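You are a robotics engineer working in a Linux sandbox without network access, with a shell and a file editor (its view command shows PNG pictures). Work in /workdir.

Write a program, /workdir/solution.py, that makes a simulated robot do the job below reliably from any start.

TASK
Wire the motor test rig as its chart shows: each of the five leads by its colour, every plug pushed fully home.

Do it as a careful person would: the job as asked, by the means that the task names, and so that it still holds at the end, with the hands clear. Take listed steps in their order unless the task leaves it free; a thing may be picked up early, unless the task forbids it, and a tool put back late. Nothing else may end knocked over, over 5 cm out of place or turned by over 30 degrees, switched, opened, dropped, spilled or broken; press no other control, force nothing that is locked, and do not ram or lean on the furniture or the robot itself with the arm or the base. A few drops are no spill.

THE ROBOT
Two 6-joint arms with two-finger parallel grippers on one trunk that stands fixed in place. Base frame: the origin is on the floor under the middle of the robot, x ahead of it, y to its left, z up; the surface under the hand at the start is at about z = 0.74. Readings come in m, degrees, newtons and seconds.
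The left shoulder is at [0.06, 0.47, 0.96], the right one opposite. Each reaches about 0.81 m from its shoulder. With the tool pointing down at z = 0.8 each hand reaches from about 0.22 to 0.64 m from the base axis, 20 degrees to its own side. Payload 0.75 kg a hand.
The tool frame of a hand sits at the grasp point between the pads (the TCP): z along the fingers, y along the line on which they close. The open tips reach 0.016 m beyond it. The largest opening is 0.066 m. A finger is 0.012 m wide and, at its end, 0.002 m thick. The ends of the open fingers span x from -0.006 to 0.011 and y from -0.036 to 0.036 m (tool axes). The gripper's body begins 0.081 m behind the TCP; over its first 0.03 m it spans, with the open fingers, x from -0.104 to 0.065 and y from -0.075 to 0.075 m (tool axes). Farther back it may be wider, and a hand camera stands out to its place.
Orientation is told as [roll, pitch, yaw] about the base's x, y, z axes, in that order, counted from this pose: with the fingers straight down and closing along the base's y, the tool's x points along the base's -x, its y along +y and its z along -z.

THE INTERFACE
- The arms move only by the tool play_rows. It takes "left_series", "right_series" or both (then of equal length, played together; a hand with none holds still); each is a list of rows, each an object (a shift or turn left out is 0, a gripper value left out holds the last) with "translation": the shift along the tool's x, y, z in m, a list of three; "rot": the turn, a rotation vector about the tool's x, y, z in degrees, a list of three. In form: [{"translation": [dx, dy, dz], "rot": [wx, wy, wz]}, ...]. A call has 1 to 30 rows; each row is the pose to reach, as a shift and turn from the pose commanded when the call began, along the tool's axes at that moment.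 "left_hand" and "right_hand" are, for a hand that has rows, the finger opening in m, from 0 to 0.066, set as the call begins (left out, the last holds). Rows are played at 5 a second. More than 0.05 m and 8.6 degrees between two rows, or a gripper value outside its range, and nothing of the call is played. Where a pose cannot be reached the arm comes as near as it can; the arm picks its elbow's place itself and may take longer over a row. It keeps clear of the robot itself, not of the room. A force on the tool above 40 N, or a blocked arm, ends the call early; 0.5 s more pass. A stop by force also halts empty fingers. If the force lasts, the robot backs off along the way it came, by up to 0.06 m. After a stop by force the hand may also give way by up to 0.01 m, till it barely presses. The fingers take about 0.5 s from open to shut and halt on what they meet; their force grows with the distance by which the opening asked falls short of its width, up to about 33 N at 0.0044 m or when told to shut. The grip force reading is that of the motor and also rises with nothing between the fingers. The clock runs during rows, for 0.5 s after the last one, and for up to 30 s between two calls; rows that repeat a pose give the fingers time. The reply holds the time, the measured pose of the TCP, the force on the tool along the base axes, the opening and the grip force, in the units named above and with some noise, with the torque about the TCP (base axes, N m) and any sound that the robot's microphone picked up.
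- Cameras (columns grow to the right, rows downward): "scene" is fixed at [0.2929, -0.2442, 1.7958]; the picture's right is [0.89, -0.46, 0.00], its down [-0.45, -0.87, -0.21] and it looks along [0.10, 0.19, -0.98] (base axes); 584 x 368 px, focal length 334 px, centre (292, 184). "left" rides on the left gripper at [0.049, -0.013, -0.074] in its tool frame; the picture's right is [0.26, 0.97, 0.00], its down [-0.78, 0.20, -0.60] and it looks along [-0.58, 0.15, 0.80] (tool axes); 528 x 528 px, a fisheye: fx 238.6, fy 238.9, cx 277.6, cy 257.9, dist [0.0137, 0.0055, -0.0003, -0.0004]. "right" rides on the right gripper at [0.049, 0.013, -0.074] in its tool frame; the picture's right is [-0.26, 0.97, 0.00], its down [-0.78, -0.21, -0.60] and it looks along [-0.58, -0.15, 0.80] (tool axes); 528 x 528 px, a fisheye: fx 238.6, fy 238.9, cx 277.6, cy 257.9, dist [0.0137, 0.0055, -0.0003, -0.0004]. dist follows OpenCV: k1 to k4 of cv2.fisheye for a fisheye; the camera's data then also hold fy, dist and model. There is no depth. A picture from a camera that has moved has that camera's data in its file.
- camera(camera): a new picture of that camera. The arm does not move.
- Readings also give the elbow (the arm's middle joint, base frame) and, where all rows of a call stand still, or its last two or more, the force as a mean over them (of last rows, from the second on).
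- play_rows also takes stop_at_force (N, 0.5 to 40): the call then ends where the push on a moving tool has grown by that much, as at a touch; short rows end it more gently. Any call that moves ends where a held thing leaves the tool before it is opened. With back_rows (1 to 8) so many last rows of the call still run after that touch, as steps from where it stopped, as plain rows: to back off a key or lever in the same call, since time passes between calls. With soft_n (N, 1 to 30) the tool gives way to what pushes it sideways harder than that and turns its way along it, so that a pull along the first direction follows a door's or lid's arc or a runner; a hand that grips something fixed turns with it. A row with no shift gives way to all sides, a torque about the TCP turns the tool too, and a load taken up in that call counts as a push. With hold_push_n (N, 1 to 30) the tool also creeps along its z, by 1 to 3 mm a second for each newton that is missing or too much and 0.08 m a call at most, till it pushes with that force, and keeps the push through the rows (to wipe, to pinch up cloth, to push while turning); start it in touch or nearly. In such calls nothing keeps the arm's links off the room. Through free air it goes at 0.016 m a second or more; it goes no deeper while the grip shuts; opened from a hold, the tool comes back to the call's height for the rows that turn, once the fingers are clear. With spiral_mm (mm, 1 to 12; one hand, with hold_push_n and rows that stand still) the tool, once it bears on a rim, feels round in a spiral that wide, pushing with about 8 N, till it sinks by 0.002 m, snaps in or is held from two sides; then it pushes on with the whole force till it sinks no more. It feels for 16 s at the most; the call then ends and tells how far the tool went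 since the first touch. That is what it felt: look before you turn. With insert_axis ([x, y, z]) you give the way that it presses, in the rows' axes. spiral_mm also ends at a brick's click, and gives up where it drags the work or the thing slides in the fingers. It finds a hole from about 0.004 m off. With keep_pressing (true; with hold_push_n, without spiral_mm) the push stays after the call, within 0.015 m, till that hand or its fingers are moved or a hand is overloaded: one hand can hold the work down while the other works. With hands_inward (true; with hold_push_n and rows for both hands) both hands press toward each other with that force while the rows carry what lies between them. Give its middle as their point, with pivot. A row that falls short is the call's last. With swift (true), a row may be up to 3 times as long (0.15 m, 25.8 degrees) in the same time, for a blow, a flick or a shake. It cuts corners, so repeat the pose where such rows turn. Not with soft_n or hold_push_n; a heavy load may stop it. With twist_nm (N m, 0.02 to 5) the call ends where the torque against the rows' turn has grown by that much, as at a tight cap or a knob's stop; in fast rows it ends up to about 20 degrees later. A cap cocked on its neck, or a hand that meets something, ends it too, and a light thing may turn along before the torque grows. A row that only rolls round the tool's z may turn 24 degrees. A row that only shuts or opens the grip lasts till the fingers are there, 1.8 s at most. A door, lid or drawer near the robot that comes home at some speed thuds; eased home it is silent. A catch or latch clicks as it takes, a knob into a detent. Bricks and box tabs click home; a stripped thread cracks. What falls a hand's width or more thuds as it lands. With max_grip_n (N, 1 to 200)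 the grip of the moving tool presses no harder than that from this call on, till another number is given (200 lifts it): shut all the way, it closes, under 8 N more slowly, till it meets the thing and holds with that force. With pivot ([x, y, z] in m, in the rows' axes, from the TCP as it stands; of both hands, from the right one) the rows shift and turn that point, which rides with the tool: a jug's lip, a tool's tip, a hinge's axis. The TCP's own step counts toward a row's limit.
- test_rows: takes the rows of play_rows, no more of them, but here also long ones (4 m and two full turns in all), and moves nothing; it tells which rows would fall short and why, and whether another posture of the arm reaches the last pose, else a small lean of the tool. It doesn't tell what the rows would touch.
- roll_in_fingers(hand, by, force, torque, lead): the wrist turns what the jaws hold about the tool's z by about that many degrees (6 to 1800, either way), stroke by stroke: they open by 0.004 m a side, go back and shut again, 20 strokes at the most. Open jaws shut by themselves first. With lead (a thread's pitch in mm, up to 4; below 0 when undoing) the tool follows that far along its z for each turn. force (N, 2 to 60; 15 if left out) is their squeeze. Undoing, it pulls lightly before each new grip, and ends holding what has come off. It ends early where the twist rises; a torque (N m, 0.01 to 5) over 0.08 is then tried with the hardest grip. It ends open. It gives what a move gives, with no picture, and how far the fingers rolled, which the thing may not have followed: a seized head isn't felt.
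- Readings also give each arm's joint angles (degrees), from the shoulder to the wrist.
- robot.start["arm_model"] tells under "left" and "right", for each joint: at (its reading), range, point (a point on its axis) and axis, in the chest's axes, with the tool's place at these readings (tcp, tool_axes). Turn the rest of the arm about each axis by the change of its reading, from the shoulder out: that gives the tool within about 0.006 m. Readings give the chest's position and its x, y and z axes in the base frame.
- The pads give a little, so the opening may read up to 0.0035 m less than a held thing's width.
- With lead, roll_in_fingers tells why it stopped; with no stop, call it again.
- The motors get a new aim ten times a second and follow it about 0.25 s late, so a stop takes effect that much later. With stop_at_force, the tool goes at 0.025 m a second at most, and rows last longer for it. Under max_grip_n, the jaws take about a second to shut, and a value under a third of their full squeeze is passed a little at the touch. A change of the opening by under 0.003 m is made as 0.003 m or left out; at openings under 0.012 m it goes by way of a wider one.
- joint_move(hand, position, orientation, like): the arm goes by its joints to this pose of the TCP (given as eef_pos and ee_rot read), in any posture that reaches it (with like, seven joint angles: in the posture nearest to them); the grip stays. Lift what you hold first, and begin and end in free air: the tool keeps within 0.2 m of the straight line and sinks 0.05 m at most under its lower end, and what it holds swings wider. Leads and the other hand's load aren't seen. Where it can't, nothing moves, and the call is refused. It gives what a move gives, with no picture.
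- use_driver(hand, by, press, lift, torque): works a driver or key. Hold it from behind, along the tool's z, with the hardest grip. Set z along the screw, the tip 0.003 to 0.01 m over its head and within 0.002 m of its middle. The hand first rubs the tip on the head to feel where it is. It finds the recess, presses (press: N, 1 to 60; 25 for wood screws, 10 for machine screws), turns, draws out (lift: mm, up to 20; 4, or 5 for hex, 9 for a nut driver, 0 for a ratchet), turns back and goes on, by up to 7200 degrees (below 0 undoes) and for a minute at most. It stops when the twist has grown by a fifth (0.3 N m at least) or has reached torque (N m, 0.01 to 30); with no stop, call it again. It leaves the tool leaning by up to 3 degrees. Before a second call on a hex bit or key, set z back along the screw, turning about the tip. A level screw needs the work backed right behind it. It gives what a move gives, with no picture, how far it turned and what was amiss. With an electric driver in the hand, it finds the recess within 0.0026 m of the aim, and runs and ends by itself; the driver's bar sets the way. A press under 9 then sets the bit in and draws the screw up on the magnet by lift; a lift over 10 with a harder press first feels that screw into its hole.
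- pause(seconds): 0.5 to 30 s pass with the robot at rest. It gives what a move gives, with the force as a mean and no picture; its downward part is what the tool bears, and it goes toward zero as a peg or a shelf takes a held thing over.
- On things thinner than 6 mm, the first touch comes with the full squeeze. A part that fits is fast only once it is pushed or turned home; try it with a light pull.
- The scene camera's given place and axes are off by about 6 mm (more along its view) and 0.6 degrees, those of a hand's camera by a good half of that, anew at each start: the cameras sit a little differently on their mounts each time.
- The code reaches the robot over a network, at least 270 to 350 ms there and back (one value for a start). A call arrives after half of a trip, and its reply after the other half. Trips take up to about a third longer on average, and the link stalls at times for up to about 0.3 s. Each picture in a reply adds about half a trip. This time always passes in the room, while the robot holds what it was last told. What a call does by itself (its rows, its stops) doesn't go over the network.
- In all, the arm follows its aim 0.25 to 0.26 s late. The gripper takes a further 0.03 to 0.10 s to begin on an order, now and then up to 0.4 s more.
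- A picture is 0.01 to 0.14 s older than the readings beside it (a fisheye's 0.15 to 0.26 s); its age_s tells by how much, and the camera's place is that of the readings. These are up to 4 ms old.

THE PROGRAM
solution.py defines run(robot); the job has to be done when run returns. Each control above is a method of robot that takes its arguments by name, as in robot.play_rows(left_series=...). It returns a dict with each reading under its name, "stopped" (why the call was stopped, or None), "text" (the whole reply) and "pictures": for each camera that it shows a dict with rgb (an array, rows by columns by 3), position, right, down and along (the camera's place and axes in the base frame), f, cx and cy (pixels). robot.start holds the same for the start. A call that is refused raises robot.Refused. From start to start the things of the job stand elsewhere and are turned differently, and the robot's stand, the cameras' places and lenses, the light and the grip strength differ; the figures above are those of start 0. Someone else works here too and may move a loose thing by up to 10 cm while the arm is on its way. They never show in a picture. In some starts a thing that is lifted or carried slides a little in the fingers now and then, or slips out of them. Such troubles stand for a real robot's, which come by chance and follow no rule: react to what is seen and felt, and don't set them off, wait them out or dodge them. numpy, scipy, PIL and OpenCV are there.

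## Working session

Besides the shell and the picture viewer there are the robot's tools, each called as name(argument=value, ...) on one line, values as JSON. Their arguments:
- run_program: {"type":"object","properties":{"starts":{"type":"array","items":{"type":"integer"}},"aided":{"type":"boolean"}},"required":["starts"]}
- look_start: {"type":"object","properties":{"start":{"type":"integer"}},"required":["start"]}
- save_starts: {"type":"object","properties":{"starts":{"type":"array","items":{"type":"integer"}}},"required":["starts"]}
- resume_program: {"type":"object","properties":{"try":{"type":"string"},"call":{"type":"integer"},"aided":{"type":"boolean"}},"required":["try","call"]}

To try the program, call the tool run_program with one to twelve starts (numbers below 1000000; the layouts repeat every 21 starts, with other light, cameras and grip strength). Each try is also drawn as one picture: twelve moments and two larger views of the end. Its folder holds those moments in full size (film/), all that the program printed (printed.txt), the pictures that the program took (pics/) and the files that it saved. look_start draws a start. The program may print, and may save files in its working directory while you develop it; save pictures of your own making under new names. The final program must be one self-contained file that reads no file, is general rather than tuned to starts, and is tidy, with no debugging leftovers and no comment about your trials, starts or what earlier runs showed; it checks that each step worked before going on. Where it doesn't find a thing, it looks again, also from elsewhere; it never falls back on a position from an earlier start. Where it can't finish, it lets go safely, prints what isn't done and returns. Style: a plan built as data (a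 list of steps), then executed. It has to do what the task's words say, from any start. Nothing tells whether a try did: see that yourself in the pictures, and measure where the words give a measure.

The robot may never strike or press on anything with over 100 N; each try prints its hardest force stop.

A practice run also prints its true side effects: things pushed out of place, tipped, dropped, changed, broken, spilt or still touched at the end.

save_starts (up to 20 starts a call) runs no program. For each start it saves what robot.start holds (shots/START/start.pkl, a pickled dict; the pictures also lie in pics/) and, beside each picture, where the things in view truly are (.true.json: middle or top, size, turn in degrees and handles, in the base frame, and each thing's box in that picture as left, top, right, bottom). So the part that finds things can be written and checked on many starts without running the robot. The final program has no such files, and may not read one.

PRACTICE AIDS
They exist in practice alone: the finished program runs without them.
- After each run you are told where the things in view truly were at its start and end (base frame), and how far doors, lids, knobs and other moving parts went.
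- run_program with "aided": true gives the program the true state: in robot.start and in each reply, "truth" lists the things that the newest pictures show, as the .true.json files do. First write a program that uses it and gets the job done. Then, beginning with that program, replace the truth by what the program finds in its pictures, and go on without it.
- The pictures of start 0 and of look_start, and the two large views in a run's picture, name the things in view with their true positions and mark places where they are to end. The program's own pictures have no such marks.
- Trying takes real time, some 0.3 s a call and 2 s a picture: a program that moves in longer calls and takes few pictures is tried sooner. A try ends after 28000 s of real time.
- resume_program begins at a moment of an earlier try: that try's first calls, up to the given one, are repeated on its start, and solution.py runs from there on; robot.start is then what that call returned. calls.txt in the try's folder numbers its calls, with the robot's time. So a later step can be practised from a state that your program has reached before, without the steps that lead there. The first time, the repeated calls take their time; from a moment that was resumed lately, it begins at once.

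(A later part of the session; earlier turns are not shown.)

```bash
cd /workdir/dev; sed -n 1,330p parts/50_job.py
```

```text
# ---------------------------------------------------------------- grips

FINGERTIP = np.array([[0.0096, 0, 0.016], [-0.0007, 0, 0.016]])
TIP_WIDTH = np.ptp(FINGERTIP[:, 0])
FINGERS = np.array([[x, side * (0.015 + 0.43 * back), 0.016 - back] for back in np.arange(0, 0.051, 0.01)
                    for x in (0.0096 + 0.21 * back, -0.0007 - 0.1 * back) for side in (1, -1)])
TIP, TAIL = np.array([PIN_TIP, 0, 0]), np.array([TAIL_END, 0, 0])
BEND = np.array([-0.2, 0, 0])  # a loose lead lies in a U that turns this far behind its plugs
TILTS, ROLLS = np.radians([30, 25, 35, 20, 40, 45, 15, 50]), np.radians([0, 6, 12, 18, 24, -6, -12])
SWIVELS = np.radians([0, 12, -12, 24, -24])
GRIPPED = (0.0095, 0.0122)
HOVER, OVER_PLUG, OVER_LEAD, TUG = 0.058, 0.017, 0.005, 0.07

# swivel: by which the shutting fingers turn the plug; ahead: of the body's middle;
# raised: the fingertips' height over the plug's underside.
Grip = namedtuple("Grip", "tilt swivel ahead opening raised", defaults=(0.0, -0.002, 0.026, 0.0015))
Load = namedtuple("Load", "colour pose")
Way = namedtuple("Way", "cost hand grip")


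def tool_on(plug, grip):
    """The tool's pose for this grip on a plug."""
    R = tool_axes(heading(plug) + grip.swivel, grip.tilt + np.arcsin(plug.R[2, 0]))
    lowest = min(FINGERTIP @ R.T, key=lambda corner: corner[2])
    return Pose(plug.p + grip.ahead * plug.R[:, 0] + [0, 0, grip.raised - LYING_Z] - lowest, R)


def hover_over(plug, grip):
    """Where the hand looks at a plug before it goes down: above it, and outside the row of plugs in the rig."""
    tool = tool_on(plug, grip._replace(raised=HOVER))
    return tool.shifted([min(-0.042 - tool.apply(FINGERS)[:, 0].max(), 0), 0, 0])


def behind_shoulders(tilt):
    """The grip that puts the fingertips' front corners just behind a plug's body, a little under its axis."""
    return Grip(tilt, ahead=-BODY_END - 0.002 - TIP_WIDTH * np.cos(tilt), raised=LYING_Z - 0.002 - TIP_WIDTH * np.sin(tilt))


def held_by(grip):
    """A plug's pose in the tool frame for this grip."""
    plug = lying(0, 0, 0)
    return tool_on(plug, grip).inverse() @ plug


def squared(held):
    """A held plug lies flat between the pads."""
    return Pose(held.p * [1, 0, 1], about_y(np.arctan2(-held.R[2, 0], held.R[0, 0])))


def leads_at(photo, plug, grip, along, across, up):
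    """How much a photo shows of leads on a grid of places round a grip, the plug itself apart."""
    places = np.stack(np.meshgrid(grip.ahead + along, across, up), -1).reshape(-1, 3)
    pixels = photo.view.project(Pose(plug.p, about_z(heading(plug) + grip.swivel)).apply(places))
    own = cv2.convexHull(photo.view.project(plug.apply(PLUG_BODY * [1.1, 1.15, 1.15])).astype(np.float32))
    beside = [cv2.pointPolygonTest(own, (float(u), float(v)), False) < 0 for u, v in pixels]
    return sample(photo.leads, pixels[None])[0] * beside


def crowding(photos, plug, grip):
    """The share of the fingers' way that leads on the mat take up; higher ones show elsewhere in each photo."""
    along, out = np.linspace(-0.002, 0.009, 6), np.linspace(0.0075, grip.opening / 2 + 0.003, 9)
    return np.min([leads_at(photo, plug, grip, along, np.r_[out, -out], [-0.003]) for photo in photos], 0).mean()


def entry_over(photo, plug, grip):
    """How far to the left of a plug shut fingers best go down between the leads that hang over it."""
    def cost(aside):
        taken = leads_at(photo, plug, grip, np.linspace(0, 0.009, 3), aside + np.linspace(-0.002, 0.002, 3),
                         np.arange(0.012, 0.046, 0.004))
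        return taken.mean() + 8 * abs(aside)

    return min((0, 0.004, -0.004, 0.007, -0.007), key=cost)


def holds_on(photos, path, sure, colour):
    """Where a traced lead can be pinched and drawn away from the plug at its start: (cost, the place, the pull)."""
    space = np.mgrid[-0.008:0.0081:0.004, -0.012:0.0121:0.004, 0:0.0301:0.005].reshape(3, -1).T
    for k in range(3, min(len(path) - 1, 26)):
        way = unit(path[k + 1] - path[k - 1])
        pull = TUG * unit(way * [1, 1, 0])
        if sure[k - 1:k + 2].min() > 0.6 and abs(way[2]) < 0.6 and -0.31 < (path[k] + pull)[0] < -0.06:
            place = lying(*path[k, :2], wrap(2 * np.arctan2(way[1], way[0])) / 2, path[k, 2])
            beside = taken_by_others(photos, colour, place.apply(space)).sum()
            ahead = taken_by_others(photos, colour, np.linspace(place.apply(space), place.apply(space) + pull, 6)).sum(1)
            yield 0.1 * k + beside + 0.2 * ahead.max(), place, pull


# ---------------------------------------------------------------- the job

# Viewpoints of the left hand, mirrored for the right one: x, y, z, and yaw, tilt and roll in degrees.
CALIBRATION_VIEWS = ((-0.14, 0.14, 0.17, 0, 45, -15), (-0.12, 0.2, 0.15, -15, 30, 0), (-0.08, 0.12, 0.11, 10, 40, 0),
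                     (-0.1, 0.25, 0.13, -25, 40, 10), (-0.16, 0.1, 0.12, 20, 50, 0), (-0.09, 0.18, 0.1, 0, 35, 0))
SURVEY_VIEWS = ((-0.15, 0.11, 0.15, 0, 13, 0), (-0.15, 0.3, 0.15, 0, 10, 0))
FURTHER_VIEWS = ((-0.07, 0.27, 0.12, 0, 12, 0), (-0.15, 0.03, 0.12, -20, 22, 0), (-0.07, 0.1, 0.12, 0, 22, 0),
                 (-0.13, 0.42, 0.15, 20, 5, 0), (-0.24, 0.34, 0.15, 0, 5, 0), (-0.24, 0.12, 0.15, 0, 8, 0))
# Viewpoints on a socket: x, the way to the hand's own side, z and the tilt in degrees.
SOCKET_VIEWS = ((-0.04, -0.02, 0.12, 35), (-0.04, 0.04, 0.11, 35), (-0.07, 0.01, 0.1, 45))

# Leads that have to cross others go in late, so that they come to lie on top.
LEAD_ORDER = ("red", "yellow", "blue", "purple", "black")
STANDOFF, HALF_WAY, HOME = 0.028, 0.0075, PIN_LENGTH - 0.0013
# The pin tries for the hole at these heights; each group starts with a new look at the plug.
PROBES = ((0, 0, 0.0011, -0.0011), (0, 0.002, -0.002, 0))
PUSHES = (12, 15, 18, 21)
DETOUR = 6  # what a direct way may cost above the best one before the plug is laid down nearer instead
RELAYS = [Way(((tilt - 0.3) / 0.4) ** 2, hand, Grip(tilt))
          for hand in HANDS for tilt in np.radians(range(-30, 61, 10))]


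class Job:
    """What is known of the rig and the leads, and the actions that the plan's steps name."""

    def __init__(self, robot):
        self.calibration = Calibration()
        self.arms = {hand: Arm(robot, hand, self.calibration) for hand in HANDS}
        self.loose = {colour: [] for colour in CHART}
        self.cluttered = np.zeros(MAT.shape[:2], bool)
        self.seated = set()     # sockets whose plugs have snapped home
        self.confirmed = set()  # those of them that have been inspected since the last one went in
        self.half_in = set()    # sockets whose plugs need another push
        self.failed = Counter()

    def open_sockets(self, colour):
        return [s for s in SOCKETS_OF[colour] if s not in self.seated | self.half_in]

    # ------------------------------------------------------------ looking

    def look(self, arm):
        """Take a photo and note the loose plugs in it; those that should show and don't lose credit."""
        photo = arm.look()
        pixels, clear = mat_in_sight(photo.view)
        clear &= sample(photo.fingers, pixels) < 0.5
        self.cluttered[clear] = sample(photo.leads, pixels)[clear] > 0.5
        seen = [self.reconciled(s) for s in find_plugs(photo) if is_loose(photo.view, s)]
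        for known in self.loose.values():
            known[:] = [s._replace(score=0.6 * s.score) if clear[mat_cell(s.pose)] else s for s in known]
        for sighting in seen:
            self.remember(sighting)
        return photo, seen

    def reconciled(self, sighting):
        """A sighting, unless a better one had the same plug the other way round."""
        for old in self.loose[sighting.colour]:
            if same_place(old.pose, sighting.pose) and old.score > sighting.score \
                    and old.pose.R[:, 0] @ sighting.pose.R[:, 0] < -0.9:
                return old._replace(score=sighting.score)
        return sighting

    def remember(self, sighting):
        self.forget(sighting.colour, sighting.pose)
        self.loose[sighting.colour].append(sighting)

    def forget(self, colour, plug):
        self.loose[colour] = [s for s in self.loose[colour] if not same_place(s.pose, plug)]

    def loose_plugs(self, colour):
        """The likeliest poses of a lead's loose plugs, from left to right."""
        likely = sorted(self.loose[colour], key=lambda s: -s.score)[:len(self.open_sockets(colour))]
        return sorted((s.pose for s in likely), key=lambda plug: -plug.p[1])

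    @staticmethod
    def own_side(hand, x, y, z, yaw, tilt, roll):
        side = SIDE[hand]
        return Pose([x, y * side, z], tool_axes(*np.radians([yaw * side, tilt, roll * side])))

    def rest_pose(self, hand):
        return self.calibration.base() @ self.own_side(hand, 0.33, 0.35, 0.96, 0, 10, 0)

    def take(self, hand):
        """This hand's arm, once the other one is out of its way."""
        for other in HANDS:
            if other != hand:
                self.park(other)
        return self.arms[hand]

    def ready(self, hand):
        self.arms[hand].jump(self.rest_pose(hand))

    def park(self, hand):
        arm, rest = self.arms[hand], self.rest_pose(hand)
        if np.linalg.norm(arm.pose.p - rest.p) > 0.04:
            arm.travel(rest)

    def calibrate(self, hand):
        """Find the camera's seat on the hand, then the rig, from as many viewpoints as it takes."""
        arm, pending, sighted, mount = self.take(hand), [], 0, None
        for viewpoint in CALIBRATION_VIEWS:
            pose = self.own_side(hand, *viewpoint)
            if arm.strain(pose) == np.inf:
                continue
            arm.travel(pose, opening=0.066)
            pending.append(arm.photograph())
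            if mount is None and len(pending) > 1:
                mount = fit_mount([view for view, _ in pending], arm.given_mount, arm.opening)
            if mount is not None:
                arm.mount = mount
                sighted += sum(arm.sight(view, q) for view, q in pending)
                pending = []
            if sighted >= 3:
                return
        raise Setback(f"the {hand} camera can't make out " + ("its fingers" if mount is None else "the rig"))

    def look_from(self, hand, viewpoint):
        """A photo from a viewpoint; None if the hand doesn't get there."""
        pose = self.own_side(hand, *viewpoint)
        if self.arms[hand].strain(pose) == np.inf:
            return None
        self.take(hand).travel(pose, opening=0.066)
        return self.look(self.arms[hand])[0]

    def look_over(self, x, y, z, tilt, hands=HANDS):
        """A photo from a place, by the hand and with the roll that get there most easily."""
        options = [(hand, (x, SIDE[hand] * y, z, 0, tilt, roll)) for roll in (0, -12, -24) for hand in hands]
        return self.look_from(*min(options, key=lambda o: self.arms[o[0]].strain(self.own_side(o[0], *o[1]))))

    def survey(self, hand):
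        for viewpoint in SURVEY_VIEWS:
            self.look_from(hand, viewpoint)

    def search(self, colour, count):
        """Look from more and more places until so many loose plugs of a lead are known."""
        middle = SOCKET_Y[SOCKETS_OF[colour]].mean()
        for viewpoints in (SURVEY_VIEWS, FURTHER_VIEWS):
            for hand in sorted(HANDS, key=lambda hand: -SIDE[hand] * middle):
                for viewpoint in viewpoints:
                    if len(self.loose[colour]) < count:
                        self.look_from(hand, viewpoint)

    # ------------------------------------------------------------ choosing

    def would_cover(self, colour, other):
        """Whether a lead, once wired, would hang over a plug of another one that has a long way to go."""
        own, others = SOCKET_Y[SOCKETS_OF[colour]], SOCKET_Y[SOCKETS_OF[other]]
        return np.abs(own[:, None] - others).min() > 0.2 and any(
            own.min() - 0.04 < plug.p[1] < own.max() + 0.04 for plug in self.loose_plugs(other))

    def lead_order(self):
        """The leads still to wire; each waits for those that it would cover."""
        colours = [c for c in LEAD_ORDER if not self.seated.issuperset(SOCKETS_OF[c])]
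        return sorted(colours, key=lambda c: max(k + 0.5 * (other != c) for k, other in enumerate(colours)
                                                 if other == c or self.would_cover(c, other)))

    def next_end(self, colour):
        """The socket to fill next and its plug: the shortest way that doesn't lay the lead over its other plug."""
        sockets, plugs = self.open_sockets(colour), self.loose_plugs(colour)
        if len(plugs) == 1:
            return min(sockets, key=lambda s: abs(SOCKET_Y[s] - plugs[0].p[1])), plugs[0]

        def cost(k):
            inward = (SOCKET_Y[sockets[k]] - plugs[1 - k].p[1]) * (2 * k - 1)
            return abs(SOCKET_Y[sockets[k]] - plugs[k].p[1]) + (inward > -0.04)

        k = min((0, 1), key=cost)
        return sockets[k], plugs[k]

    def best_roll(self, arm, socket, held):
        """The roll about the pin with which an arm reaches a socket most easily: (cost, roll)."""
        def cost(roll):
            poses = (plug_at(socket, depth, roll) @ held.inverse() for depth in (PIN_LENGTH, -STANDOFF))
            return max(arm.strain(pose) for pose in poses) + (roll / 0.3) ** 2

        return min((cost(roll), roll) for roll in -SIDE[arm.hand] * ROLLS)

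    def ways_into(self, socket):
        """The hands and tilts that can put a plug into a socket, easiest first."""
        ways = []
        for hand, arm in self.arms.items():
            lever = abs(SOCKET_Y[socket] - self.calibration.base().apply(shoulder_of(hand))[1])
            for tilt in TILTS:
                cost = ((tilt - TILTS[0]) / 0.22) ** 2 + (max(lever - 0.44, 0) / 0.04) ** 2
                ways.append(Way(cost + self.best_roll(arm, socket, held_by(Grip(tilt)))[0], hand, Grip(tilt)))
        if min(ways).cost == np.inf:
            raise Setback("the socket is out of reach")
        return sorted(way for way in ways if way.cost < min(ways).cost + DETOUR)

    def fingers_fit(self, tool):
        """Whether the open fingers keep off the rig's front and the plugs in it."""
        plugs = [[x, SOCKET_Y[s], HOLE_Z] for s in self.seated | self.half_in for x in np.arange(-0.045, 0, 0.005)]
        x, y, z = tool.inverse().apply(np.reshape(plugs, (-1, 3))).T
        back = FINGERTIP[0, 2] - z
        near = (back > -0.007) & (x < 0.017 + 0.21 * back) & (x > -0.008 - 0.1 * back) & (np.abs(y) < 0.021 + 0.43 * back)
        return tool.apply(FINGERS)[:, 0].max() < -0.003 and not near.any()

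    def strain_along(self, arm, *tools):
        return max(arm.strain(tool) for tool in tools) if all(map(self.fingers_fit, tools)) else np.inf

    def easiest_pick(self, plug, ways):
        """Of these ways the best one once picking this plug up is counted in."""
        def with_pick(way, swivel):
            arm, grip = self.arms[way.hand], way.grip._replace(swivel=swivel)
            strain = self.strain_along(arm, tool_on(plug, grip), tool_on(plug, grip._replace(raised=OVER_PLUG)),
                                       hover_over(plug, grip))
            return Way(way.cost + strain + (swivel / 0.3) ** 2, way.hand, grip)

        return min(with_pick(way, swivel) for way in ways for swivel in SWIVELS)

    def free_spot(self, arm, near, ways=None):
        """A clear place near a pose to lay the held plug down; if ways are given, one of them reaches it with ease.

        Once let go, the plug may swing into line with the bend of its lead.
        """
        room = cv2.distanceTransform(np.uint8(~self.cluttered), cv2.DIST_L2, 5) * MAT_CELL
        grid, bend = np.s_[80:-35:10, ::10], near.apply(BEND)
        spots = MAT[grid].reshape(-1, 3)
        cost = np.hypot(2 * (spots[:, 0] - near.p[0]), spots[:, 1] - near.p[1]) + 8 * np.maximum(0.025 - room[grid].ravel(), 0)
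        for swing in (1, 0):
            for x, y, _ in spots[np.argsort(cost)]:
                in_line = np.arctan2(y - bend[1], x - bend[0])
                for yaw in in_line.clip(-1, 1) + np.radians([0, -20, 20, -40, 40]):
                    spot, swung = lying(x, y, yaw), lying(x, y, yaw + swing * (in_line - yaw))
                    if arm.strain(spot @ arm.load.pose.inverse()) < 2:
                        if ways is None or self.easiest_pick(swung, ways).cost < ways[0].cost + DETOUR / 2:
                            return spot
                        break
        raise Setback("there is no place to lay the plug down")

    # ------------------------------------------------------------ fetching a plug

    def wire(self, colour):
        """Bring both plugs of a lead home."""
        while not self.seated.issuperset(SOCKETS_OF[colour]):
            stuck = self.half_in.intersection(SOCKETS_OF[colour])
            if stuck:
                self.reseat(min(stuck))
            else:
                self.plug_in(colour)

    def plug_in(self, colour):
```

```bash
cd /workdir/dev; sed -n 330,660p parts/50_job.py
```

```text
    def plug_in(self, colour):
        """Bring one more plug of a lead to its socket, by way of the mat if one grip won't do."""
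        self.search(colour, len(self.open_sockets(colour)))
        for _ in range(8):
            self.search(colour, 1)
            if not self.loose[colour]:
                self.tug(colour, None)
                continue
            socket, plug = self.next_end(colour)
            ways = self.ways_into(socket)
            way = self.easiest_pick(plug, ways)
            direct = way.cost < ways[0].cost + DETOUR
            if not direct:
                way = self.easiest_pick(plug, RELAYS)
            if way.cost == np.inf or self.failed[colour] >= 2:
                self.tug(colour, plug)
            elif self.pick(arm := self.take(way.hand), colour, plug, way.grip):
                if direct and self.best_roll(arm, socket, arm.load.pose)[0] < np.inf:
                    return self.insert(arm, socket)
                self.lay_down(arm, self.free_spot(arm, plug, ways))
        raise Setback("the plug couldn't be picked up")

    def pick(self, arm, colour, plug, grip):
        """Take a plug off the mat; False if it isn't where it was or the grip fails.

        The fingers go down shut and open just over the plug, which parts the leads that hang there.
        """
        arm.travel(hover_over(plug, grip), opening=0)
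        above, plug = self.find_again(arm, colour, plug)
        if plug is None:
            return False
        tool = tool_on(plug, grip._replace(raised=OVER_PLUG))
        aside = entry_over(above, plug, grip) * tool.R[:, 1]
        arm.glide(hover_over(plug, grip).shifted(aside), tool.shifted(aside))
        arm.glide(tool, stride=0.002, opening=grip.opening)
        photos = above, arm.look()
        plug = plug_from_close(photos, colour, plug)
        if plug is None or not any(self.pinch(arm, plug, g) for g in self.grips_for(photos, colour, plug, grip)):
            self.failed[colour] += 1
            arm.glide(arm.pose.shifted([0, 0, 0.03]))
            return False
        self.forget(colour, plug)
        arm.load = Load(colour, squared(arm.pose.inverse() @ plug))
        back = -0.024 * about_z(heading(plug) + grip.swivel)[:, 0]
        back[0] = min(back[0], -0.045 - plug.apply([TIP, TAIL])[:, 0].max())
        arm.glide(arm.pose.shifted(0.3 * back + [0, 0, 0.005]), arm.pose.shifted(back + [0, 0, 0.012]), stride=0.006)
        arm.glide(arm.pose.shifted([0, 0, TRAVEL_HEIGHT - arm.pose.p[2]]), stride=0.02)
        if caught_lead(arm.photograph()[0].at(arm.mount), colour, arm.load.pose, arm.opening):
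            self.failed[colour] += 2
            self.lay_down(arm, plug.shifted(back))
            return False
        self.failed[colour] = 0
        return True

    def find_again(self, arm, colour, plug):
        """A photo from over a plug, and its pose if it still lies as it did, if partly hidden."""
        photo, seen = self.look(arm)
        near = [s for s in seen if s.colour == colour and np.linalg.norm((s.pose.p - plug.p)[:2]) < 0.03]
        sighting = max(near, key=lambda s: s.score) if near else examine(photo, colour, plug, CLOSE_SPREAD)
        self.forget(colour, plug)
        if sighting.score < 0.15:
            return photo, None
        self.remember(sighting)
        step = plug.step_to(sighting.pose)
        return photo, sighting.pose if np.linalg.norm(step[:2]) < 0.015 and abs(step[5]) < 0.25 else None

    def grips_for(self, photos, colour, plug, grip):
        """The grip that keeps the fingers best off other leads, low and then over them, or the other way round."""
        grips = [grip._replace(ahead=ahead, opening=opening) for ahead in (-0.002, -0.005, 0.001, -0.008)
                 for opening in (0.026, 0.02 + 0.012 * abs(grip.swivel))]
        grip = min(grips, key=lambda g: crowding(photos, plug, g) + 3 * abs(g.ahead + 0.002) + 2 * (0.026 - g.opening)
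                   + 0.15 * self.failed[colour, g.ahead])
        raised = grip._replace(raised=OVER_LEAD)
        yield from (raised, grip) if crowding(photos, plug, grip) > 0.1 else (grip, raised)
        self.failed[colour, grip.ahead] += 1

    def pinch(self, arm, plug, grip):
        """Lower the fingers round a plug and shut them; they open again unless they hold just the plug."""
        tool = tool_on(plug, grip)
        arm.glide(tool.shifted([0, 0, OVER_PLUG - 0.002 - grip.raised]), tool, stride=0.004, opening=grip.opening)
        miss = arm.pose.p - tool.p
        if miss[2] + grip.raised > LYING_Z + 0.0015:
            return False
        if miss[2] > 0.001 or np.linalg.norm(miss[:2]) > 0.0025:
            arm.glide(tool.shifted(np.r_[-0.5 * miss[:2].clip(-0.003, 0.003), miss[2] - 0.0005]), stride=0.002)
        arm.grip(0)
        if GRIPPED[0] < arm.opening < GRIPPED[1]:
            return True
        arm.grip(grip.opening)
        return False

    def lay_down(self, arm, spot):
        tool = spot @ arm.load.pose.inverse()
        arm.travel(tool.shifted([0, 0, 0.012]))
        arm.glide(tool.shifted([0, 0, 0.0015]), stride=0.004)
        arm.grip(0.024)
        self.remember(Sighting(arm.load.colour, spot, 0.7))
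        arm.load = None
        arm.glide(tool.shifted([0, 0, HOVER]), stride=0.012)
        self.look(arm)

    def trace(self, colour, plug):
        """Photos of a lead and its course from a loose plug on, followed from the other end if that is in its socket."""
        fixed = [plug_at(s, PIN_LENGTH) for s in SOCKETS_OF[colour] if s not in self.open_sockets(colour)]
        known = [end.p[1] for end in fixed + [plug] if end]
        if not known:
            raise Setback("no plug of this lead is in sight")
        margin = 0.08 if plug else 0.2
        places = zip((-0.11, -0.19) * 3, np.linspace(max(known) + margin, min(known) - margin, 6))
        photos = list(filter(None, [self.look_over(x, y, 0.13, 10) for x, y in places]))
        if fixed:
            return photos, *(column[::-1] for column in trace_lead(photos, colour, fixed[0], LEAD_LENGTH))
        return photos, *trace_lead(photos, colour, plug, LEAD_LENGTH / 2)

    def tug(self, colour, plug):
        """Draw a plug that is hidden or can't be gripped where it lies into the open by its lead."""
        holds, options = holds_on(*self.trace(colour, plug), colour), []
        self.failed[colour] = 0
        if plug:
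            self.forget(colour, plug)
        for (cost, place, pull), hand, tilt, about in product(holds, HANDS, np.radians([2, -15, 15, 30]), (0, np.pi)):
            grip = Grip(tilt, ahead=-np.copysign(TIP_WIDTH / 2, tilt), raised=max(place.p[2] - 0.005, 0.0005))
            tool = tool_on(lying(*place.p[:2], heading(place) + about), grip)
            strain = self.strain_along(self.arms[hand], tool, tool.shifted([0, 0, HOVER]), tool.shifted(pull))
            options.append((cost + strain + (tilt / 0.3) ** 2 + about, hand, tool, pull))
        cost, hand, tool, pull = min(options, key=lambda option: option[0], default=[np.inf] * 4)
        if cost == np.inf:
            raise Setback("the lead can't be got hold of")
        arm = self.take(hand)
        arm.travel(tool.shifted([0, 0, HOVER]), opening=0.018)
        arm.look()
        arm.glide(tool.shifted([0, 0, 0.012]), tool, stride=0.004)
        arm.grip(0)
        arm.glide(tool.shifted(0.1 * pull + [0, 0, 0.004]), tool.shifted(pull + [0, 0, 0.004]), stride=0.006)
        arm.grip(0.018)
        arm.glide(arm.pose.shifted([0, 0, HOVER]), stride=0.012)
        self.loose[colour] = []
        self.look_over(-0.12, (tool.p + pull)[1], 0.12, 10, [hand])

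    # ------------------------------------------------------------ plugging it in

    @staticmethod
    def tool_at(arm, socket, depth, roll):
        return plug_at(socket, depth, roll) @ arm.load.pose.inverse()

    @staticmethod
    def depth_of(arm):
        return (arm.pose @ arm.load.pose).apply(TIP)[0] - SOCKET_X

    def insert(self, arm, socket):
        """Line the pin up with the socket, feel it in and push it home."""
        roll = self.best_roll(arm, socket, arm.load.pose)[1]
        for move, heights in zip((arm.travel, arm.glide), PROBES):
            move(self.showing_pose(arm, socket, roll))
            self.check_load(arm)
            for height in heights:
                if self.probe(arm, socket, roll, arm.aim_high + height):
                    arm.aim_high = np.clip(arm.aim_high + 0.4 * height, -0.0008, 0.0008)
                    return self.push_home(arm, socket, roll)
        raise Setback("the pin doesn't find the hole")

    def showing_pose(self, arm, socket, roll):
        """Short of the socket, and so low that the camera sees the plug's nose against the plate under it."""
        tool = self.tool_at(arm, socket, -STANDOFF, roll)
        eye, nose = (tool @ arm.mount).p, plug_at(socket, -STANDOFF).apply([BODY_END, 0, LYING_Z])
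        backdrop = nose[2] - nose[0] * (nose[2] - eye[2]) / (nose[0] - eye[0])
        return tool.shifted([0, 0, min(SOCKET_Z - SOCKET_RADIUS - 0.003 - backdrop, 0)])

    def check_load(self, arm):
        """See how the plug lies in the fingers now."""
        (colour, before), photo = arm.load, arm.look()
        photo.view = photo.view.at(arm.mount)
        held, agreement = fit_held_plug(photo, colour, before, arm.opening)
        if arm.opening < GRIPPED[0] or agreement < 0.3 or np.linalg.norm(before.step_to(held)[3:]) > 0.22:
            raise Setback("the plug has slipped in the fingers")
        arm.load = Load(colour, held)

    def probe(self, arm, socket, roll, height):
        """Lead the pin gently to the hole; True if it goes in. A touch on the socket tells where the tip is."""
        far, near, inside = (self.tool_at(arm, socket, depth, roll).shifted([0, 0, height])
                             for depth in (-0.008, -0.0025, 0.0035))
        arm.settle(far)
        arm.snapped = False
        arm.settle(near)
        arm.glide(inside, stride=0.004)
        touch = self.depth_of(arm)
        for force, least in ((3, -0.0005), (8, 0.0018)):
            if self.depth_of(arm) < least:
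                break
            self.push(arm, socket, roll, force)
        if self.depth_of(arm) > 0.005:
            return True
        sight_line = unit(arm.load.pose.apply(TIP) - arm.mount.p)
        error = np.clip(-0.6 * touch / (arm.pose.R @ sight_line)[0], -0.002, 0.004)
        arm.load = arm.load._replace(pose=arm.load.pose.shifted(error * sight_line))
        return False

    def push(self, arm, socket, roll, force):
        depth = min(self.depth_of(arm) + 0.0025, PIN_LENGTH)
        arm.press(self.tool_at(arm, socket, depth, roll), arm.load.pose.apply(TIP), force)

    def push_home(self, arm, socket, roll):
        """Push harder and harder until the plug snaps in or the fingers slide along it, and let go."""
        try:
            for force in PUSHES:
                if not arm.snapped and self.depth_of(arm) < PIN_LENGTH + 0.003:
                    self.push(arm, socket, roll, force)
            arm.press(self.tool_at(arm, socket, min(self.depth_of(arm), PIN_LENGTH), roll), arm.load.pose.p, 0, rows=4)
        except Halted as halt:
            print(f"the push into {SOCKETS[socket]} ended early: {halt}")
        self.half_in.discard(socket)
        (self.seated if arm.snapped else self.half_in).add(socket)
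        self.confirmed.clear()
        arm.load = None
        arm.grip(0.021)
        arm.glide(arm.pose.shifted(about_x(roll) @ [-0.012, 0, 0.03]))
        self.look(arm)
        if socket not in self.seated:
            raise Setback("the plug didn't snap home")

    def reseat(self, socket):
        """Push a plug that sticks half way from behind its shoulders; if that has failed, pull it out and start anew."""
        depth = self.inspect(socket) or HALF_WAY
        if socket not in self.half_in:
            return None
        anew = self.failed[socket] % 2
        self.failed[socket] += 1
        way = self.ways_into(socket)[0]
        grip = way.grip if anew else behind_shoulders(way.grip.tilt)
        arm, held = self.take(way.hand), held_by(grip)
        roll = self.best_roll(arm, socket, held)[1]
        plug = plug_at(socket, depth, roll)
        arm.travel((plug @ held.inverse()).shifted(about_x(roll) @ [-0.006, 0, 0.022]), opening=grip.opening)
        arm.look()
        arm.glide(plug @ held.inverse(), stride=0.004)
        arm.grip(0)
        arm.snapped = False
        if anew and arm.opening < GRIPPED[0]:
            self.half_in.remove(socket)
            raise Setback("there is no plug to grip")
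        arm.load = Load(WIRING[socket], squared(arm.pose.inverse() @ plug))
        if not anew:
            return self.push_home(arm, socket, roll)
        self.half_in.remove(socket)
        arm.glide(self.tool_at(arm, socket, -STANDOFF, roll), stride=0.004)
        self.insert(arm, socket)

    def inspect(self, socket):
        """See how deep a plug sits in a socket, if that shows; its neighbours are checked on the way."""
        hand, readings = self.ways_into(socket)[0].hand, []
        for x, aside, z, tilt in SOCKET_VIEWS:
            if socket in self.confirmed:
                return PIN_LENGTH
            photo = self.look_over(x, SOCKET_Y[socket] + SIDE[hand] * aside, z, tilt, [hand])
            depths = {s: pin_depth(photo, s) for s in WIRING if photo and abs(SOCKET_Y[s] - photo.view.pose.p[1]) < 0.11}
            self.confirmed |= {s for s in self.seated if (depths.get(s) or 0) > HOME + 0.0004}
            readings += [] if depths.get(socket) is None else [depths[socket]]
        if len(readings) < 2 or socket in self.confirmed:
            self.confirmed |= self.seated & {socket}
            return None
        depth = np.median(readings)
        for sockets, member in ((self.seated, depth > HOME), (self.confirmed, depth > HOME), (self.half_in, 0 < depth <= HOME)):
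            (sockets.add if member else sockets.discard)(socket)
        return depth

    def recover(self):
        """Back away from the rig and lay down whatever is held."""
        for arm in self.arms.values():
            try:
                if arm.load and self.depth_of(arm) > -0.02:
                    arm.glide(arm.pose.shifted([-0.025 - self.depth_of(arm), 0, 0]), stride=0.004)
                if arm.load and arm.opening > 0.006:
                    self.lay_down(arm, self.free_spot(arm, lying(-0.11, arm.pose.p[1], 0)))
                elif arm.opening < 0.016:
                    arm.load = None
                    arm.grip(0.026)
            except Setback as setback:
                print(f"the {arm.hand} hand couldn't free itself: {setback}")


# ---------------------------------------------------------------- the plan

Step = namedtuple("Step", "action subject tries", defaults=(3,))

PREPARATION = [Step("ready", "left"), Step("ready", "right"), Step("calibrate", "left"), Step("survey", "left"),
               Step("calibrate", "right"), Step("survey", "right")]
INSPECTION = [Step("inspect", socket) for socket in sorted(WIRING)]
FINISH = [Step("park", hand) for hand in HANDS]


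def wiring_steps(job):
    """Lead by lead, both plugs in turn."""
    return [Step("wire", colour, tries=6) for colour in job.lead_order()]


def attempt(job, step):
    for _ in range(step.tries):
        try:
            getattr(job, step.action)(step.subject)
            return True
        except Setback as setback:
            print(f"{step.action} {step.subject}: {setback}")
            job.recover()
    return False


def execute(job, plan):
    """Do the steps in turn; True if all worked."""
    return all([attempt(job, step) for step in plan])


def run(robot):
    job = Job(robot)
    if execute(job, PREPARATION):
        for _ in range(3):
            execute(job, wiring_steps(job) + INSPECTION)
            if job.confirmed == set(WIRING):
                break
    job.recover()
    execute(job, FINISH)
    missing = [f"{WIRING[socket]} in {SOCKETS[socket]}" for socket in sorted(set(WIRING) - job.confirmed)]
    print("Not done: " + ", ".join(missing) if missing else "All ten plugs are home.")
```

```bash
cd /workdir/dev; cat parts/35_plugs.py parts/37_leads.py
```

```text
# ---------------------------------------------------------------- seeing the plugs

# A plug's frame: the origin in the middle of its body, x toward the pin.
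BODY_END, PIN_TIP, TAIL_END, LYING_Z = 0.0133, 0.027, -0.021, 0.006
PIN_LENGTH = PIN_TIP - BODY_END

# Hues as (log red/green, log blue/green) against the mat's, and the mix of channels that shows each lead best.
HUES = {"red": (1.35, 0.08), "yellow": (0.55, -0.75), "blue": (-0.08, 0.7), "purple": (0.9, 0.9),
        "mat": (0, 0), "grey": (0.42, 0.18), "steel": (0.2, 0.36)}
TINTS = {"red": (1, -1, 0), "yellow": (0.6, 0.4, -1), "blue": (-0.3, -0.7, 1), "purple": (0.3, -1, 0.7),
         "black": (0, -1, 0)}


def plug_body():
    """The front and back rims of the body, a square with rounded corners."""
    angles = np.arange(48) * np.pi / 24
    section = np.stack([np.cos(angles), np.sin(angles)], 1)
    section *= 0.006 / np.linalg.norm(section, 3.6, axis=1, keepdims=True)
    return np.vstack([np.c_[np.full(48, x), section] for x in (BODY_END, -BODY_END)])


PLUG_BODY = plug_body()


def finger_blade(length):
    """The corners of the left finger's end in the tool frame, with the hand shut."""
    back = np.linspace(0, length, 9)
    return np.vstack([np.c_[x, y, 0.016 - back] for x in (0.0096 + 0.21 * back, -0.0007 - 0.1 * back)
                      for y in (0 * back, 0.0016 + 0.43 * back)])


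def finger_mask(view, opening):
    """The pixels that the fingers take up; the view is in the tool frame."""
    mask, blade = np.zeros(view.rgb.shape[:2], np.uint8), finger_blade(0.08)
    root = np.mgrid[-0.01:0.0281:0.019, 0.01:0.0461:0.012, -0.07:-0.0399:0.015].reshape(3, -1).T
    for side in (1, -1):
        for part in (blade, root):
            corners = view.project((part + [0, opening / 2, 0]) * [1, side, 1])
            cv2.fillConvexPoly(mask, cv2.convexHull(corners.round().astype(np.int32)), 1)
    return cv2.dilate(mask, np.ones((5, 5))).astype(np.float32)


class Photo:
    """A view, and how much each pixel shows of each lead, of the fingers and of the bare background."""

    def __init__(self, view, fingers):
        self.view, self.fingers = view, fingers
        rgb = cv2.GaussianBlur(view.rgb.astype(np.float32), (0, 0), 0.6)
        green = (rgb[..., 1] > 1.25 * rgb[..., 0] + 3) & (rgb[..., 1] > rgb[..., 2]) & (fingers == 0)
        mat = np.median(rgb[green], 0) if green.sum() > 500 else np.float32([85, 130, 103])
        self.level = (rgb + 8) / (mat + 8)
        hue = np.log(self.level[..., ::2] / self.level[..., 1:2])
        near = {name: np.exp(-np.linalg.norm(hue - np.float32(h), axis=2) / 0.06) for name, h in HUES.items()}
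        total = sum(near.values()) + 1e-30
        self.share = {name: near[name] / total * (1 - fingers) for name in CHART if name in near}
        weight = np.float32(green) + 1e-4
        around = cv2.GaussianBlur(self.level[..., 1] * weight, (0, 0), 10) / cv2.GaussianBlur(weight, (0, 0), 10)
        darker_than = 0.66 + 0.3 * near["grey"] / total
        dark = np.clip((darker_than - self.level[..., 1] / np.maximum(around, 0.35)) / 0.16, 0, 1)
        self.share["black"] = dark * (1 - fingers - sum(self.share.values()))
        self.leads = sum(self.share.values())
        self.bare = 1 - fingers - self.leads
        self.mat = self.bare * near["mat"] / total

    def edge_image(self, colour, inside):
        """Dark where this colour is, scaled by those of some pixels that show it."""
        tint = self.level @ np.float32(TINTS[colour])
        own = np.average(sample(tint, inside[None]), weights=sample(self.share[colour], inside[None]) + 1e-3)
        span = -own if colour == "black" else own
        return np.clip(30 + 100 * (own - tint) / max(span, 0.1), 0, None)

    def unobscured(self, colour, outline):
        """Which points of an outline have neither a finger nor a lead of another colour at them."""
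        others = self.fingers + sum(self.share[c] for c in CHART if c not in (colour, "black"))
        across = np.array([-0.001, 0, 0.001])[:, None, None] * unit(outline.lighter)
        return sample(others, self.view.project(outline.points + across)).max(0) < 0.5


def plug_outline(view, plug):
    """The body's silhouette in the plug's frame, without the part that the tail hides."""
    eye, pixels = plug.inverse().apply(view.pose.p), view.project(plug.apply(PLUG_BODY))
    hull = cv2.convexHull(pixels.astype(np.float32), returnPoints=False)[:, 0]
    starts, along = PLUG_BODY[hull], PLUG_BODY[np.roll(hull, -1)] - PLUG_BODY[hull]
    counts = np.maximum(np.linalg.norm(pixels[np.roll(hull, -1)] - pixels[hull], axis=1) // 1.5, 1).astype(int)
    fractions = np.concatenate([(np.arange(count) + 0.5) / count for count in counts])
    along = np.repeat(along, counts, 0)
    points = np.repeat(starts, counts, 0) + fractions[:, None] * along
    outward = np.cross(along, points - eye)
    outward *= np.sign((outward * points).sum(1))[:, None]
    tail = np.linspace([-BODY_END - 0.001, 0, 0], [TAIL_END - 0.007, 0, 0], 12)
    clear = np.linalg.norm(np.cross(tail - eye, unit(points - eye)[:, None]), axis=2).min(1) > 0.0045
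    return Outline(points[clear], along[clear], outward[clear])


def fit_plug(photos, colour, guess, spread, reaches=(4, 3, 2), usable=Photo.unobscured):
    """Fit a plug to its outline in some photos: its pose and the share of the outline in sight that agrees.

    spread tells how far it may lie from the guess, along and about its own axes. A seventh
    unknown is the fraction of a pixel by which its colour bleeds outward.
    """
    def moved(step):
        return guess @ Pose(step[:3], turn(step[3:6]))

    inside = guess.apply(np.linspace([-0.008, 0, 0.003], [0.008, 0, 0.003], 15))
    images = [photo.edge_image(colour, photo.view.project(inside)) for photo in photos]
    step, prior = np.zeros(7), np.diag(np.r_[spread, 0.15] ** -2)
    for reach in reaches:
        plug, edges, sought = moved(step), [], 0
        for photo, image in zip(photos, images):
            points, along, outward = plug_outline(photo.view, plug)
            placed = Outline(plug.apply(points), along @ plug.R.T, outward @ plug.R.T)
            found, pixels, normals = find_edges(photo.view, image, placed, reach)
            wanted = usable(photo, colour, placed)
            found, sought = found & wanted, sought + max(wanted.sum(), 0.4 * len(points))
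            edges.append((photo.view, points[found], pixels[found], normals[found]))

        def misses(x):
            return x[6] + np.concatenate([((view.project(moved(x).apply(points)) - pixels) * normals).sum(1)
                                          for view, points, pixels, normals in edges])

        step, _, left_over = robust_fit(misses, step, 0, prior, 0.25 * reach, rounds=3)
    return moved(step), np.sum(np.abs(left_over) < 0.7) / max(sought, 1)


def match_plug(photo, colour, plug, shifts=np.zeros((1, 3))):
    """How well a plug, shifted by each of shifts, fits a patch of its colour; hidden parts count for nothing."""
    points, _, outward = (column[::2] for column in plug_outline(photo.view, plug))
    inner, outer = np.vstack([points - 0.0018 * unit(outward), points * [0.8, 0.2, 0.2]]), points + 0.0025 * unit(outward)
    tail = np.linspace([-BODY_END - 0.003, 0, 0], [TAIL_END - 0.005, 0, 0], 6)
    nose = np.array([[BODY_END + x, y, -0.003] for x in (0.009, 0.012) for y in (-0.004, 0, 0.004)])

    def mean(image, places):
        return sample(image, photo.view.project(plug.apply(places) + shifts[:, None])).mean(1)

    own = photo.share[colour]
    fill = own - 1.3 * photo.bare
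    score = 0.75 * mean(fill, inner) + 0.25 * mean(fill, tail) - 0.7 * mean(own, outer) - 0.4 * mean(own, nose)
    return score - np.maximum(0.65 - mean(photo.mat, outer), 0) * 1.5 if colour == "black" else score


def lying(x, y, yaw, z=LYING_Z):
    return Pose([x, y, z], about_z(yaw))


def heading(plug):
    return np.arctan2(plug.R[1, 0], plug.R[0, 0])


MAT_CELL = 0.002
MAT = np.stack(np.meshgrid(np.arange(-0.37, -0.004, MAT_CELL), np.arange(-0.56, 0.56, MAT_CELL), [LYING_Z],
                           indexing="ij"), -1)[:, :, 0]
LYING_SPREAD = (0.004, 0.004, 0.0005, 0.05, 0.02, 0.15)
PROPPED_SPREAD = (0.008, 0.008, 0.008, 0.1, 0.15, 0.15)
CLOSE_SPREAD = (0.004, 0.004, 0.002, 0.1, 0.08, 0.1)
HELD_SPREAD = (0.0012, 0.0004, 0.001, 0.005, 0.09, 0.005)
SEATED_SPREAD = (0.003, 0.0008, 0.0006, 0.2, 0.02, 0.02)
SHIFTS = np.mgrid[-0.006:0.0061:0.002, -0.006:0.0061:0.002, 0:1].reshape(3, -1).T
Sighting = namedtuple("Sighting", "colour pose score")


def mat_cell(plug):
    return tuple(np.clip((plug.p[:2] - MAT[0, 0, :2]) / MAT_CELL, 0, np.array(MAT.shape[:2]) - 1).astype(int))


def disc(diameter):
    size = int(round(diameter / MAT_CELL)) | 1
    return cv2.getStructuringElement(cv2.MORPH_ELLIPSE, (size, size))


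def bar(yaw):
    """A filter the size of a plug's body, on the mat's cells."""
    along, across = np.tensordot(about_z(-yaw)[:2, :2], np.mgrid[-6:7, -6:7] * MAT_CELL, 1)
    inside = np.float32((np.abs(along) < 0.012) & (np.abs(across) < 0.005))
    return inside / inside.sum()


def mat_in_sight(view):
    """The pixels of the mat's cells, and which of these are in the picture and not seen too aslant."""
    pixels, offset = view.project(MAT), MAT - view.pose.p
    return pixels, view.covers(pixels) & (np.hypot(offset[..., 0], offset[..., 1]) < -1.9 * offset[..., 2])


def find_plugs(photo):
    """The loose plugs in a photo."""
    pixels, usable = mat_in_sight(photo.view)
    bare, sightings = sample(photo.bare, pixels), []
    for colour in CHART:
        own = sample(photo.share[colour], pixels)
        fill = (own - 1.3 * bare) * usable
        score = np.max([cv2.filter2D(fill, -1, bar(yaw)) for yaw in np.radians(np.arange(0, 180, 15))], 0)
        score = cv2.GaussianBlur(score, (0, 0), 1) - cv2.blur(own, (21, 21))
        peaks = (score == cv2.dilate(score, disc(0.02))) & (score > 0.15)
        for x, y, _ in MAT[peaks][np.argsort(-score[peaks])[:8]]:
            sighting = plug_near(photo, colour, x, y)
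            if sighting.score > 0.4 and not any(s.colour == colour and same_place(s.pose, sighting.pose) for s in sightings):
                sightings.append(sighting)
    return sightings


def same_place(plug, other):
    return np.linalg.norm(plug.p - other.p) < 0.015


def best_match(photo, colour, plug, yaws, shifts):
    """The best of a plug's poses when it is turned and shifted: (match, pose)."""
    plugs = [Pose(plug.p, about_z(yaw) @ plug.R) for yaw in np.radians(yaws)]
    scores = np.array([match_plug(photo, colour, turned, shifts) for turned in plugs])
    i, j = np.unravel_index(scores.argmax(), scores.shape)
    return scores[i, j], plugs[i].shifted(shifts[j])


def examine(photo, colour, guess, spread):
    """The plug that shows near a guess, scored by its patch of colour and by its outline."""
    guess = best_match(photo, colour, guess, (-10, -5, 0, 5, 10), SHIFTS * 0.7)[1]
    plug, agreement = fit_plug([photo], colour, guess, spread)
    return Sighting(colour, plug, max(match_plug(photo, colour, plug)[0], 0) ** 0.5 * agreement)


def plug_near(photo, colour, x, y):
    """The likeliest plug at a spot of the mat, or above it on the line of sight, propped up by leads."""
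    match, guess = best_match(photo, colour, lying(x, y, 0), range(0, 360, 15), SHIFTS)
    if match < 0.15:
        return Sighting(colour, guess, 0)
    best, eye = None, photo.view.pose.p
    for rise in (0, 0.009, 0.023, 0.04):
        raised = guess.shifted((eye - guess.p) * rise / (eye - guess.p)[2])
        start = best_match(photo, colour, raised, (-12, 0, 12, 168, 180, 192), SHIFTS * 1.3)[1]
        sighting = examine(photo, colour, start, PROPPED_SPREAD if rise else LYING_SPREAD)
        if not rise or (sighting.score > best.score + 0.15 and sighting.pose.p[2] > LYING_Z + 0.003):
            best = sighting
        if best.score > 0.6:
            break
    return best


def plug_from_close(photos, colour, guess):
    """A plug's pose from a photo above it and a close one, which together tell its height; None if they don't fit."""
    plug, agreement = fit_plug(photos, colour, guess, CLOSE_SPREAD)
    if plug.p[2] < LYING_Z + 0.0025 or agreement < 0.3:
        sight_line = plug.p - photos[-1].view.pose.p
        x, y, _ = plug.p + sight_line * (LYING_Z - plug.p[2]) / sight_line[2]
        flat = examine(photos[-1], colour, lying(x, y, heading(plug)), LYING_SPREAD)
        if flat.score > 0.3:
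            return flat.pose
    return plug if agreement > 0.3 else None


def fit_held_plug(photo, colour, guess, opening):
    """Fit a plug between the fingers; the photo and the poses are in the tool frame."""
    def clear_of_fingers(photo, colour, outline):
        depths = np.arange(-0.02, 0.03 if colour == "black" else 0.0001, 0.001)
        probes = outline.points[:, None] + unit(outline.points - photo.view.pose.p)[:, None] * depths[:, None]
        x, y, back = probes[..., 0], np.abs(probes[..., 1]), 0.016 - probes[..., 2]
        return ~np.any((back > -0.0007) & (x < 0.0103 + 0.21 * back) & (x > -0.0014 - 0.1 * back) & (y > opening / 2), 1)

    return fit_plug([photo], colour, guess, HELD_SPREAD, (7, 5, 3, 2, 2), clear_of_fingers)


def plug_at(socket, depth, roll=0.0):
    """A plug in line with a socket, its pin this deep inside."""
    return Pose([SOCKET_X - PIN_TIP + depth, SOCKET_Y[socket], HOLE_Z], about_x(roll))


def is_loose(view, sighting):
    """False for what would lie inside the rig, or in line with one of the lead's sockets."""
    ray = unit(sighting.pose.p - view.pose.p)
    misses = [np.cross(plug_at(socket, 0.011).p - view.pose.p, ray) for socket in SOCKETS_OF[sighting.colour]]
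    return sighting.pose.p[0] < -0.005 and np.linalg.norm(misses, axis=1).min() > 0.012


def pin_depth(photo, socket):
    """How deep a plug of the chart's colour sits in a socket: 0 if the bare plate shows instead, None if unclear."""
    places = plug_at(socket, PIN_LENGTH).apply([[[x, y, 0] for x in (-0.012, -0.009, -0.006) for y in (-out, out)]
                                                for out in (0.002, 0.012)])
    own, beside = sample(plate_image(photo.view), photo.view.project(places))
    if np.median(own) > 0.8 * beside.max() and np.mean(sample(photo.bare, photo.view.project(places))) > 0.7:
        return 0
    fits = [fit_plug([photo], WIRING[socket], plug_at(socket, depth), SEATED_SPREAD) for depth in (PIN_LENGTH, 0.009, 0.004)]
    plug, agreement = max(fits, key=lambda fit: fit[1] + 30 * fit[0].p[0])
    return plug.p[0] + PIN_TIP - SOCKET_X if agreement > 0.35 else None


# ---------------------------------------------------------------- seeing the leads

LEAD_LENGTH, LEAD_RADIUS, LEAD_STEP = 0.41, 0.0022, 0.008
FLEXES = np.mgrid[-1:2, -1:2, -1:2].reshape(3, -1).T * np.array([0.13, 0.3, 0.6])[:, None, None]


def showing(photos, images, points):
    """What each photo's image holds at these points; NaN where they are out of its sight."""
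    values = []
    for photo, image in zip(photos, images):
        pixels = photo.view.project(points.reshape(-1, points.shape[-2], 3))
        in_sight = photo.view.covers(pixels) & (sample(photo.fingers, pixels) < 0.5)
        values.append(np.where(in_sight, sample(image, pixels), np.nan).reshape(points.shape[:-1]))
    return np.array(values)


def trace_lead(photos, colour, plug, length):
    """Follow a lead from a plug's tail through space by a beam search: its points, and how surely each is seen."""
    def evidence(photo):
        own = cv2.GaussianBlur(photo.share[colour], (0, 0), 1.5)
        return np.maximum(np.log(own + 0.08) + 1, -0.4 - 1.1 * photo.bare)

    images, flexes = [evidence(photo) for photo in photos], FLEXES.reshape(-1, 3)
    paths = plug.apply([TAIL_END, 0, 0]) + np.mgrid[-1:2, -1:2, -1:2].reshape(3, -1, 1).transpose(1, 2, 0) * 0.003
    ways, totals = np.tile(-plug.R[:, 0], (len(paths), 1)), np.zeros(len(paths))
    for _ in range(int(length / LEAD_STEP)):
        points = paths[:, -1:] + LEAD_STEP * unit(ways[:, None] + flexes)
        points[..., 2] = np.maximum(points[..., 2], LEAD_RADIUS)
        turned = unit(points - paths[:, -1:])
        seen = np.nansum(showing(photos, images, points), 0) / len(photos) ** 0.5
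        scores = (totals[:, None] + seen - 4 * ((turned - ways[:, None]) ** 2).sum(2)).ravel()
        order = np.argsort(-scores)[:4000]
        cells = np.c_[points.reshape(-1, 3) / 0.0015, turned.reshape(-1, 3) / 0.25][order].round()
        kept = order[np.sort(np.unique(cells, axis=0, return_index=True)[1])[:300]]
        paths = np.hstack([paths[kept // len(flexes)], points.reshape(-1, 1, 3)[kept]])
        ways, totals = turned.reshape(-1, 3)[kept], scores[kept]
    own = showing(photos, [photo.share[colour] for photo in photos], paths[0])
    return paths[0], np.sum(own > 0.5, 0) / np.maximum(np.isfinite(own).sum(0), 3)


def taken_by_others(photos, colour, points):
    """Which points lie in a lead of another colour, as every photo that has them in sight agrees."""
    images = [cv2.dilate(photo.leads - photo.share[colour], np.ones((3, 3))) for photo in photos]
    return ~np.any(showing(photos, images, points) < 0.4, 0)


def caught_lead(view, colour, plug, opening):
    """Whether another coloured lead shows in front of the fingertips or the plug that they hold (tool frame)."""
    photo, near = Photo(view, np.zeros(view.rgb.shape[:2], np.float32)), np.zeros(view.rgb.shape[:2], np.uint8)
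    blade = finger_blade(0.035) + [0, opening / 2, 0]
    for part in (blade, blade * [1, -1, 1], plug.apply(PLUG_BODY)):
        cv2.fillConvexPoly(near, cv2.convexHull(view.project(part).round().astype(np.int32)), 1)
    others = sum(photo.share[c] for c in CHART if c not in (colour, "black")) * (photo.level.max(2) > 0.45)
    return np.sum(cv2.erode(near, np.ones((7, 7))) * cv2.erode(others, np.ones((3, 3)))) > 25
```

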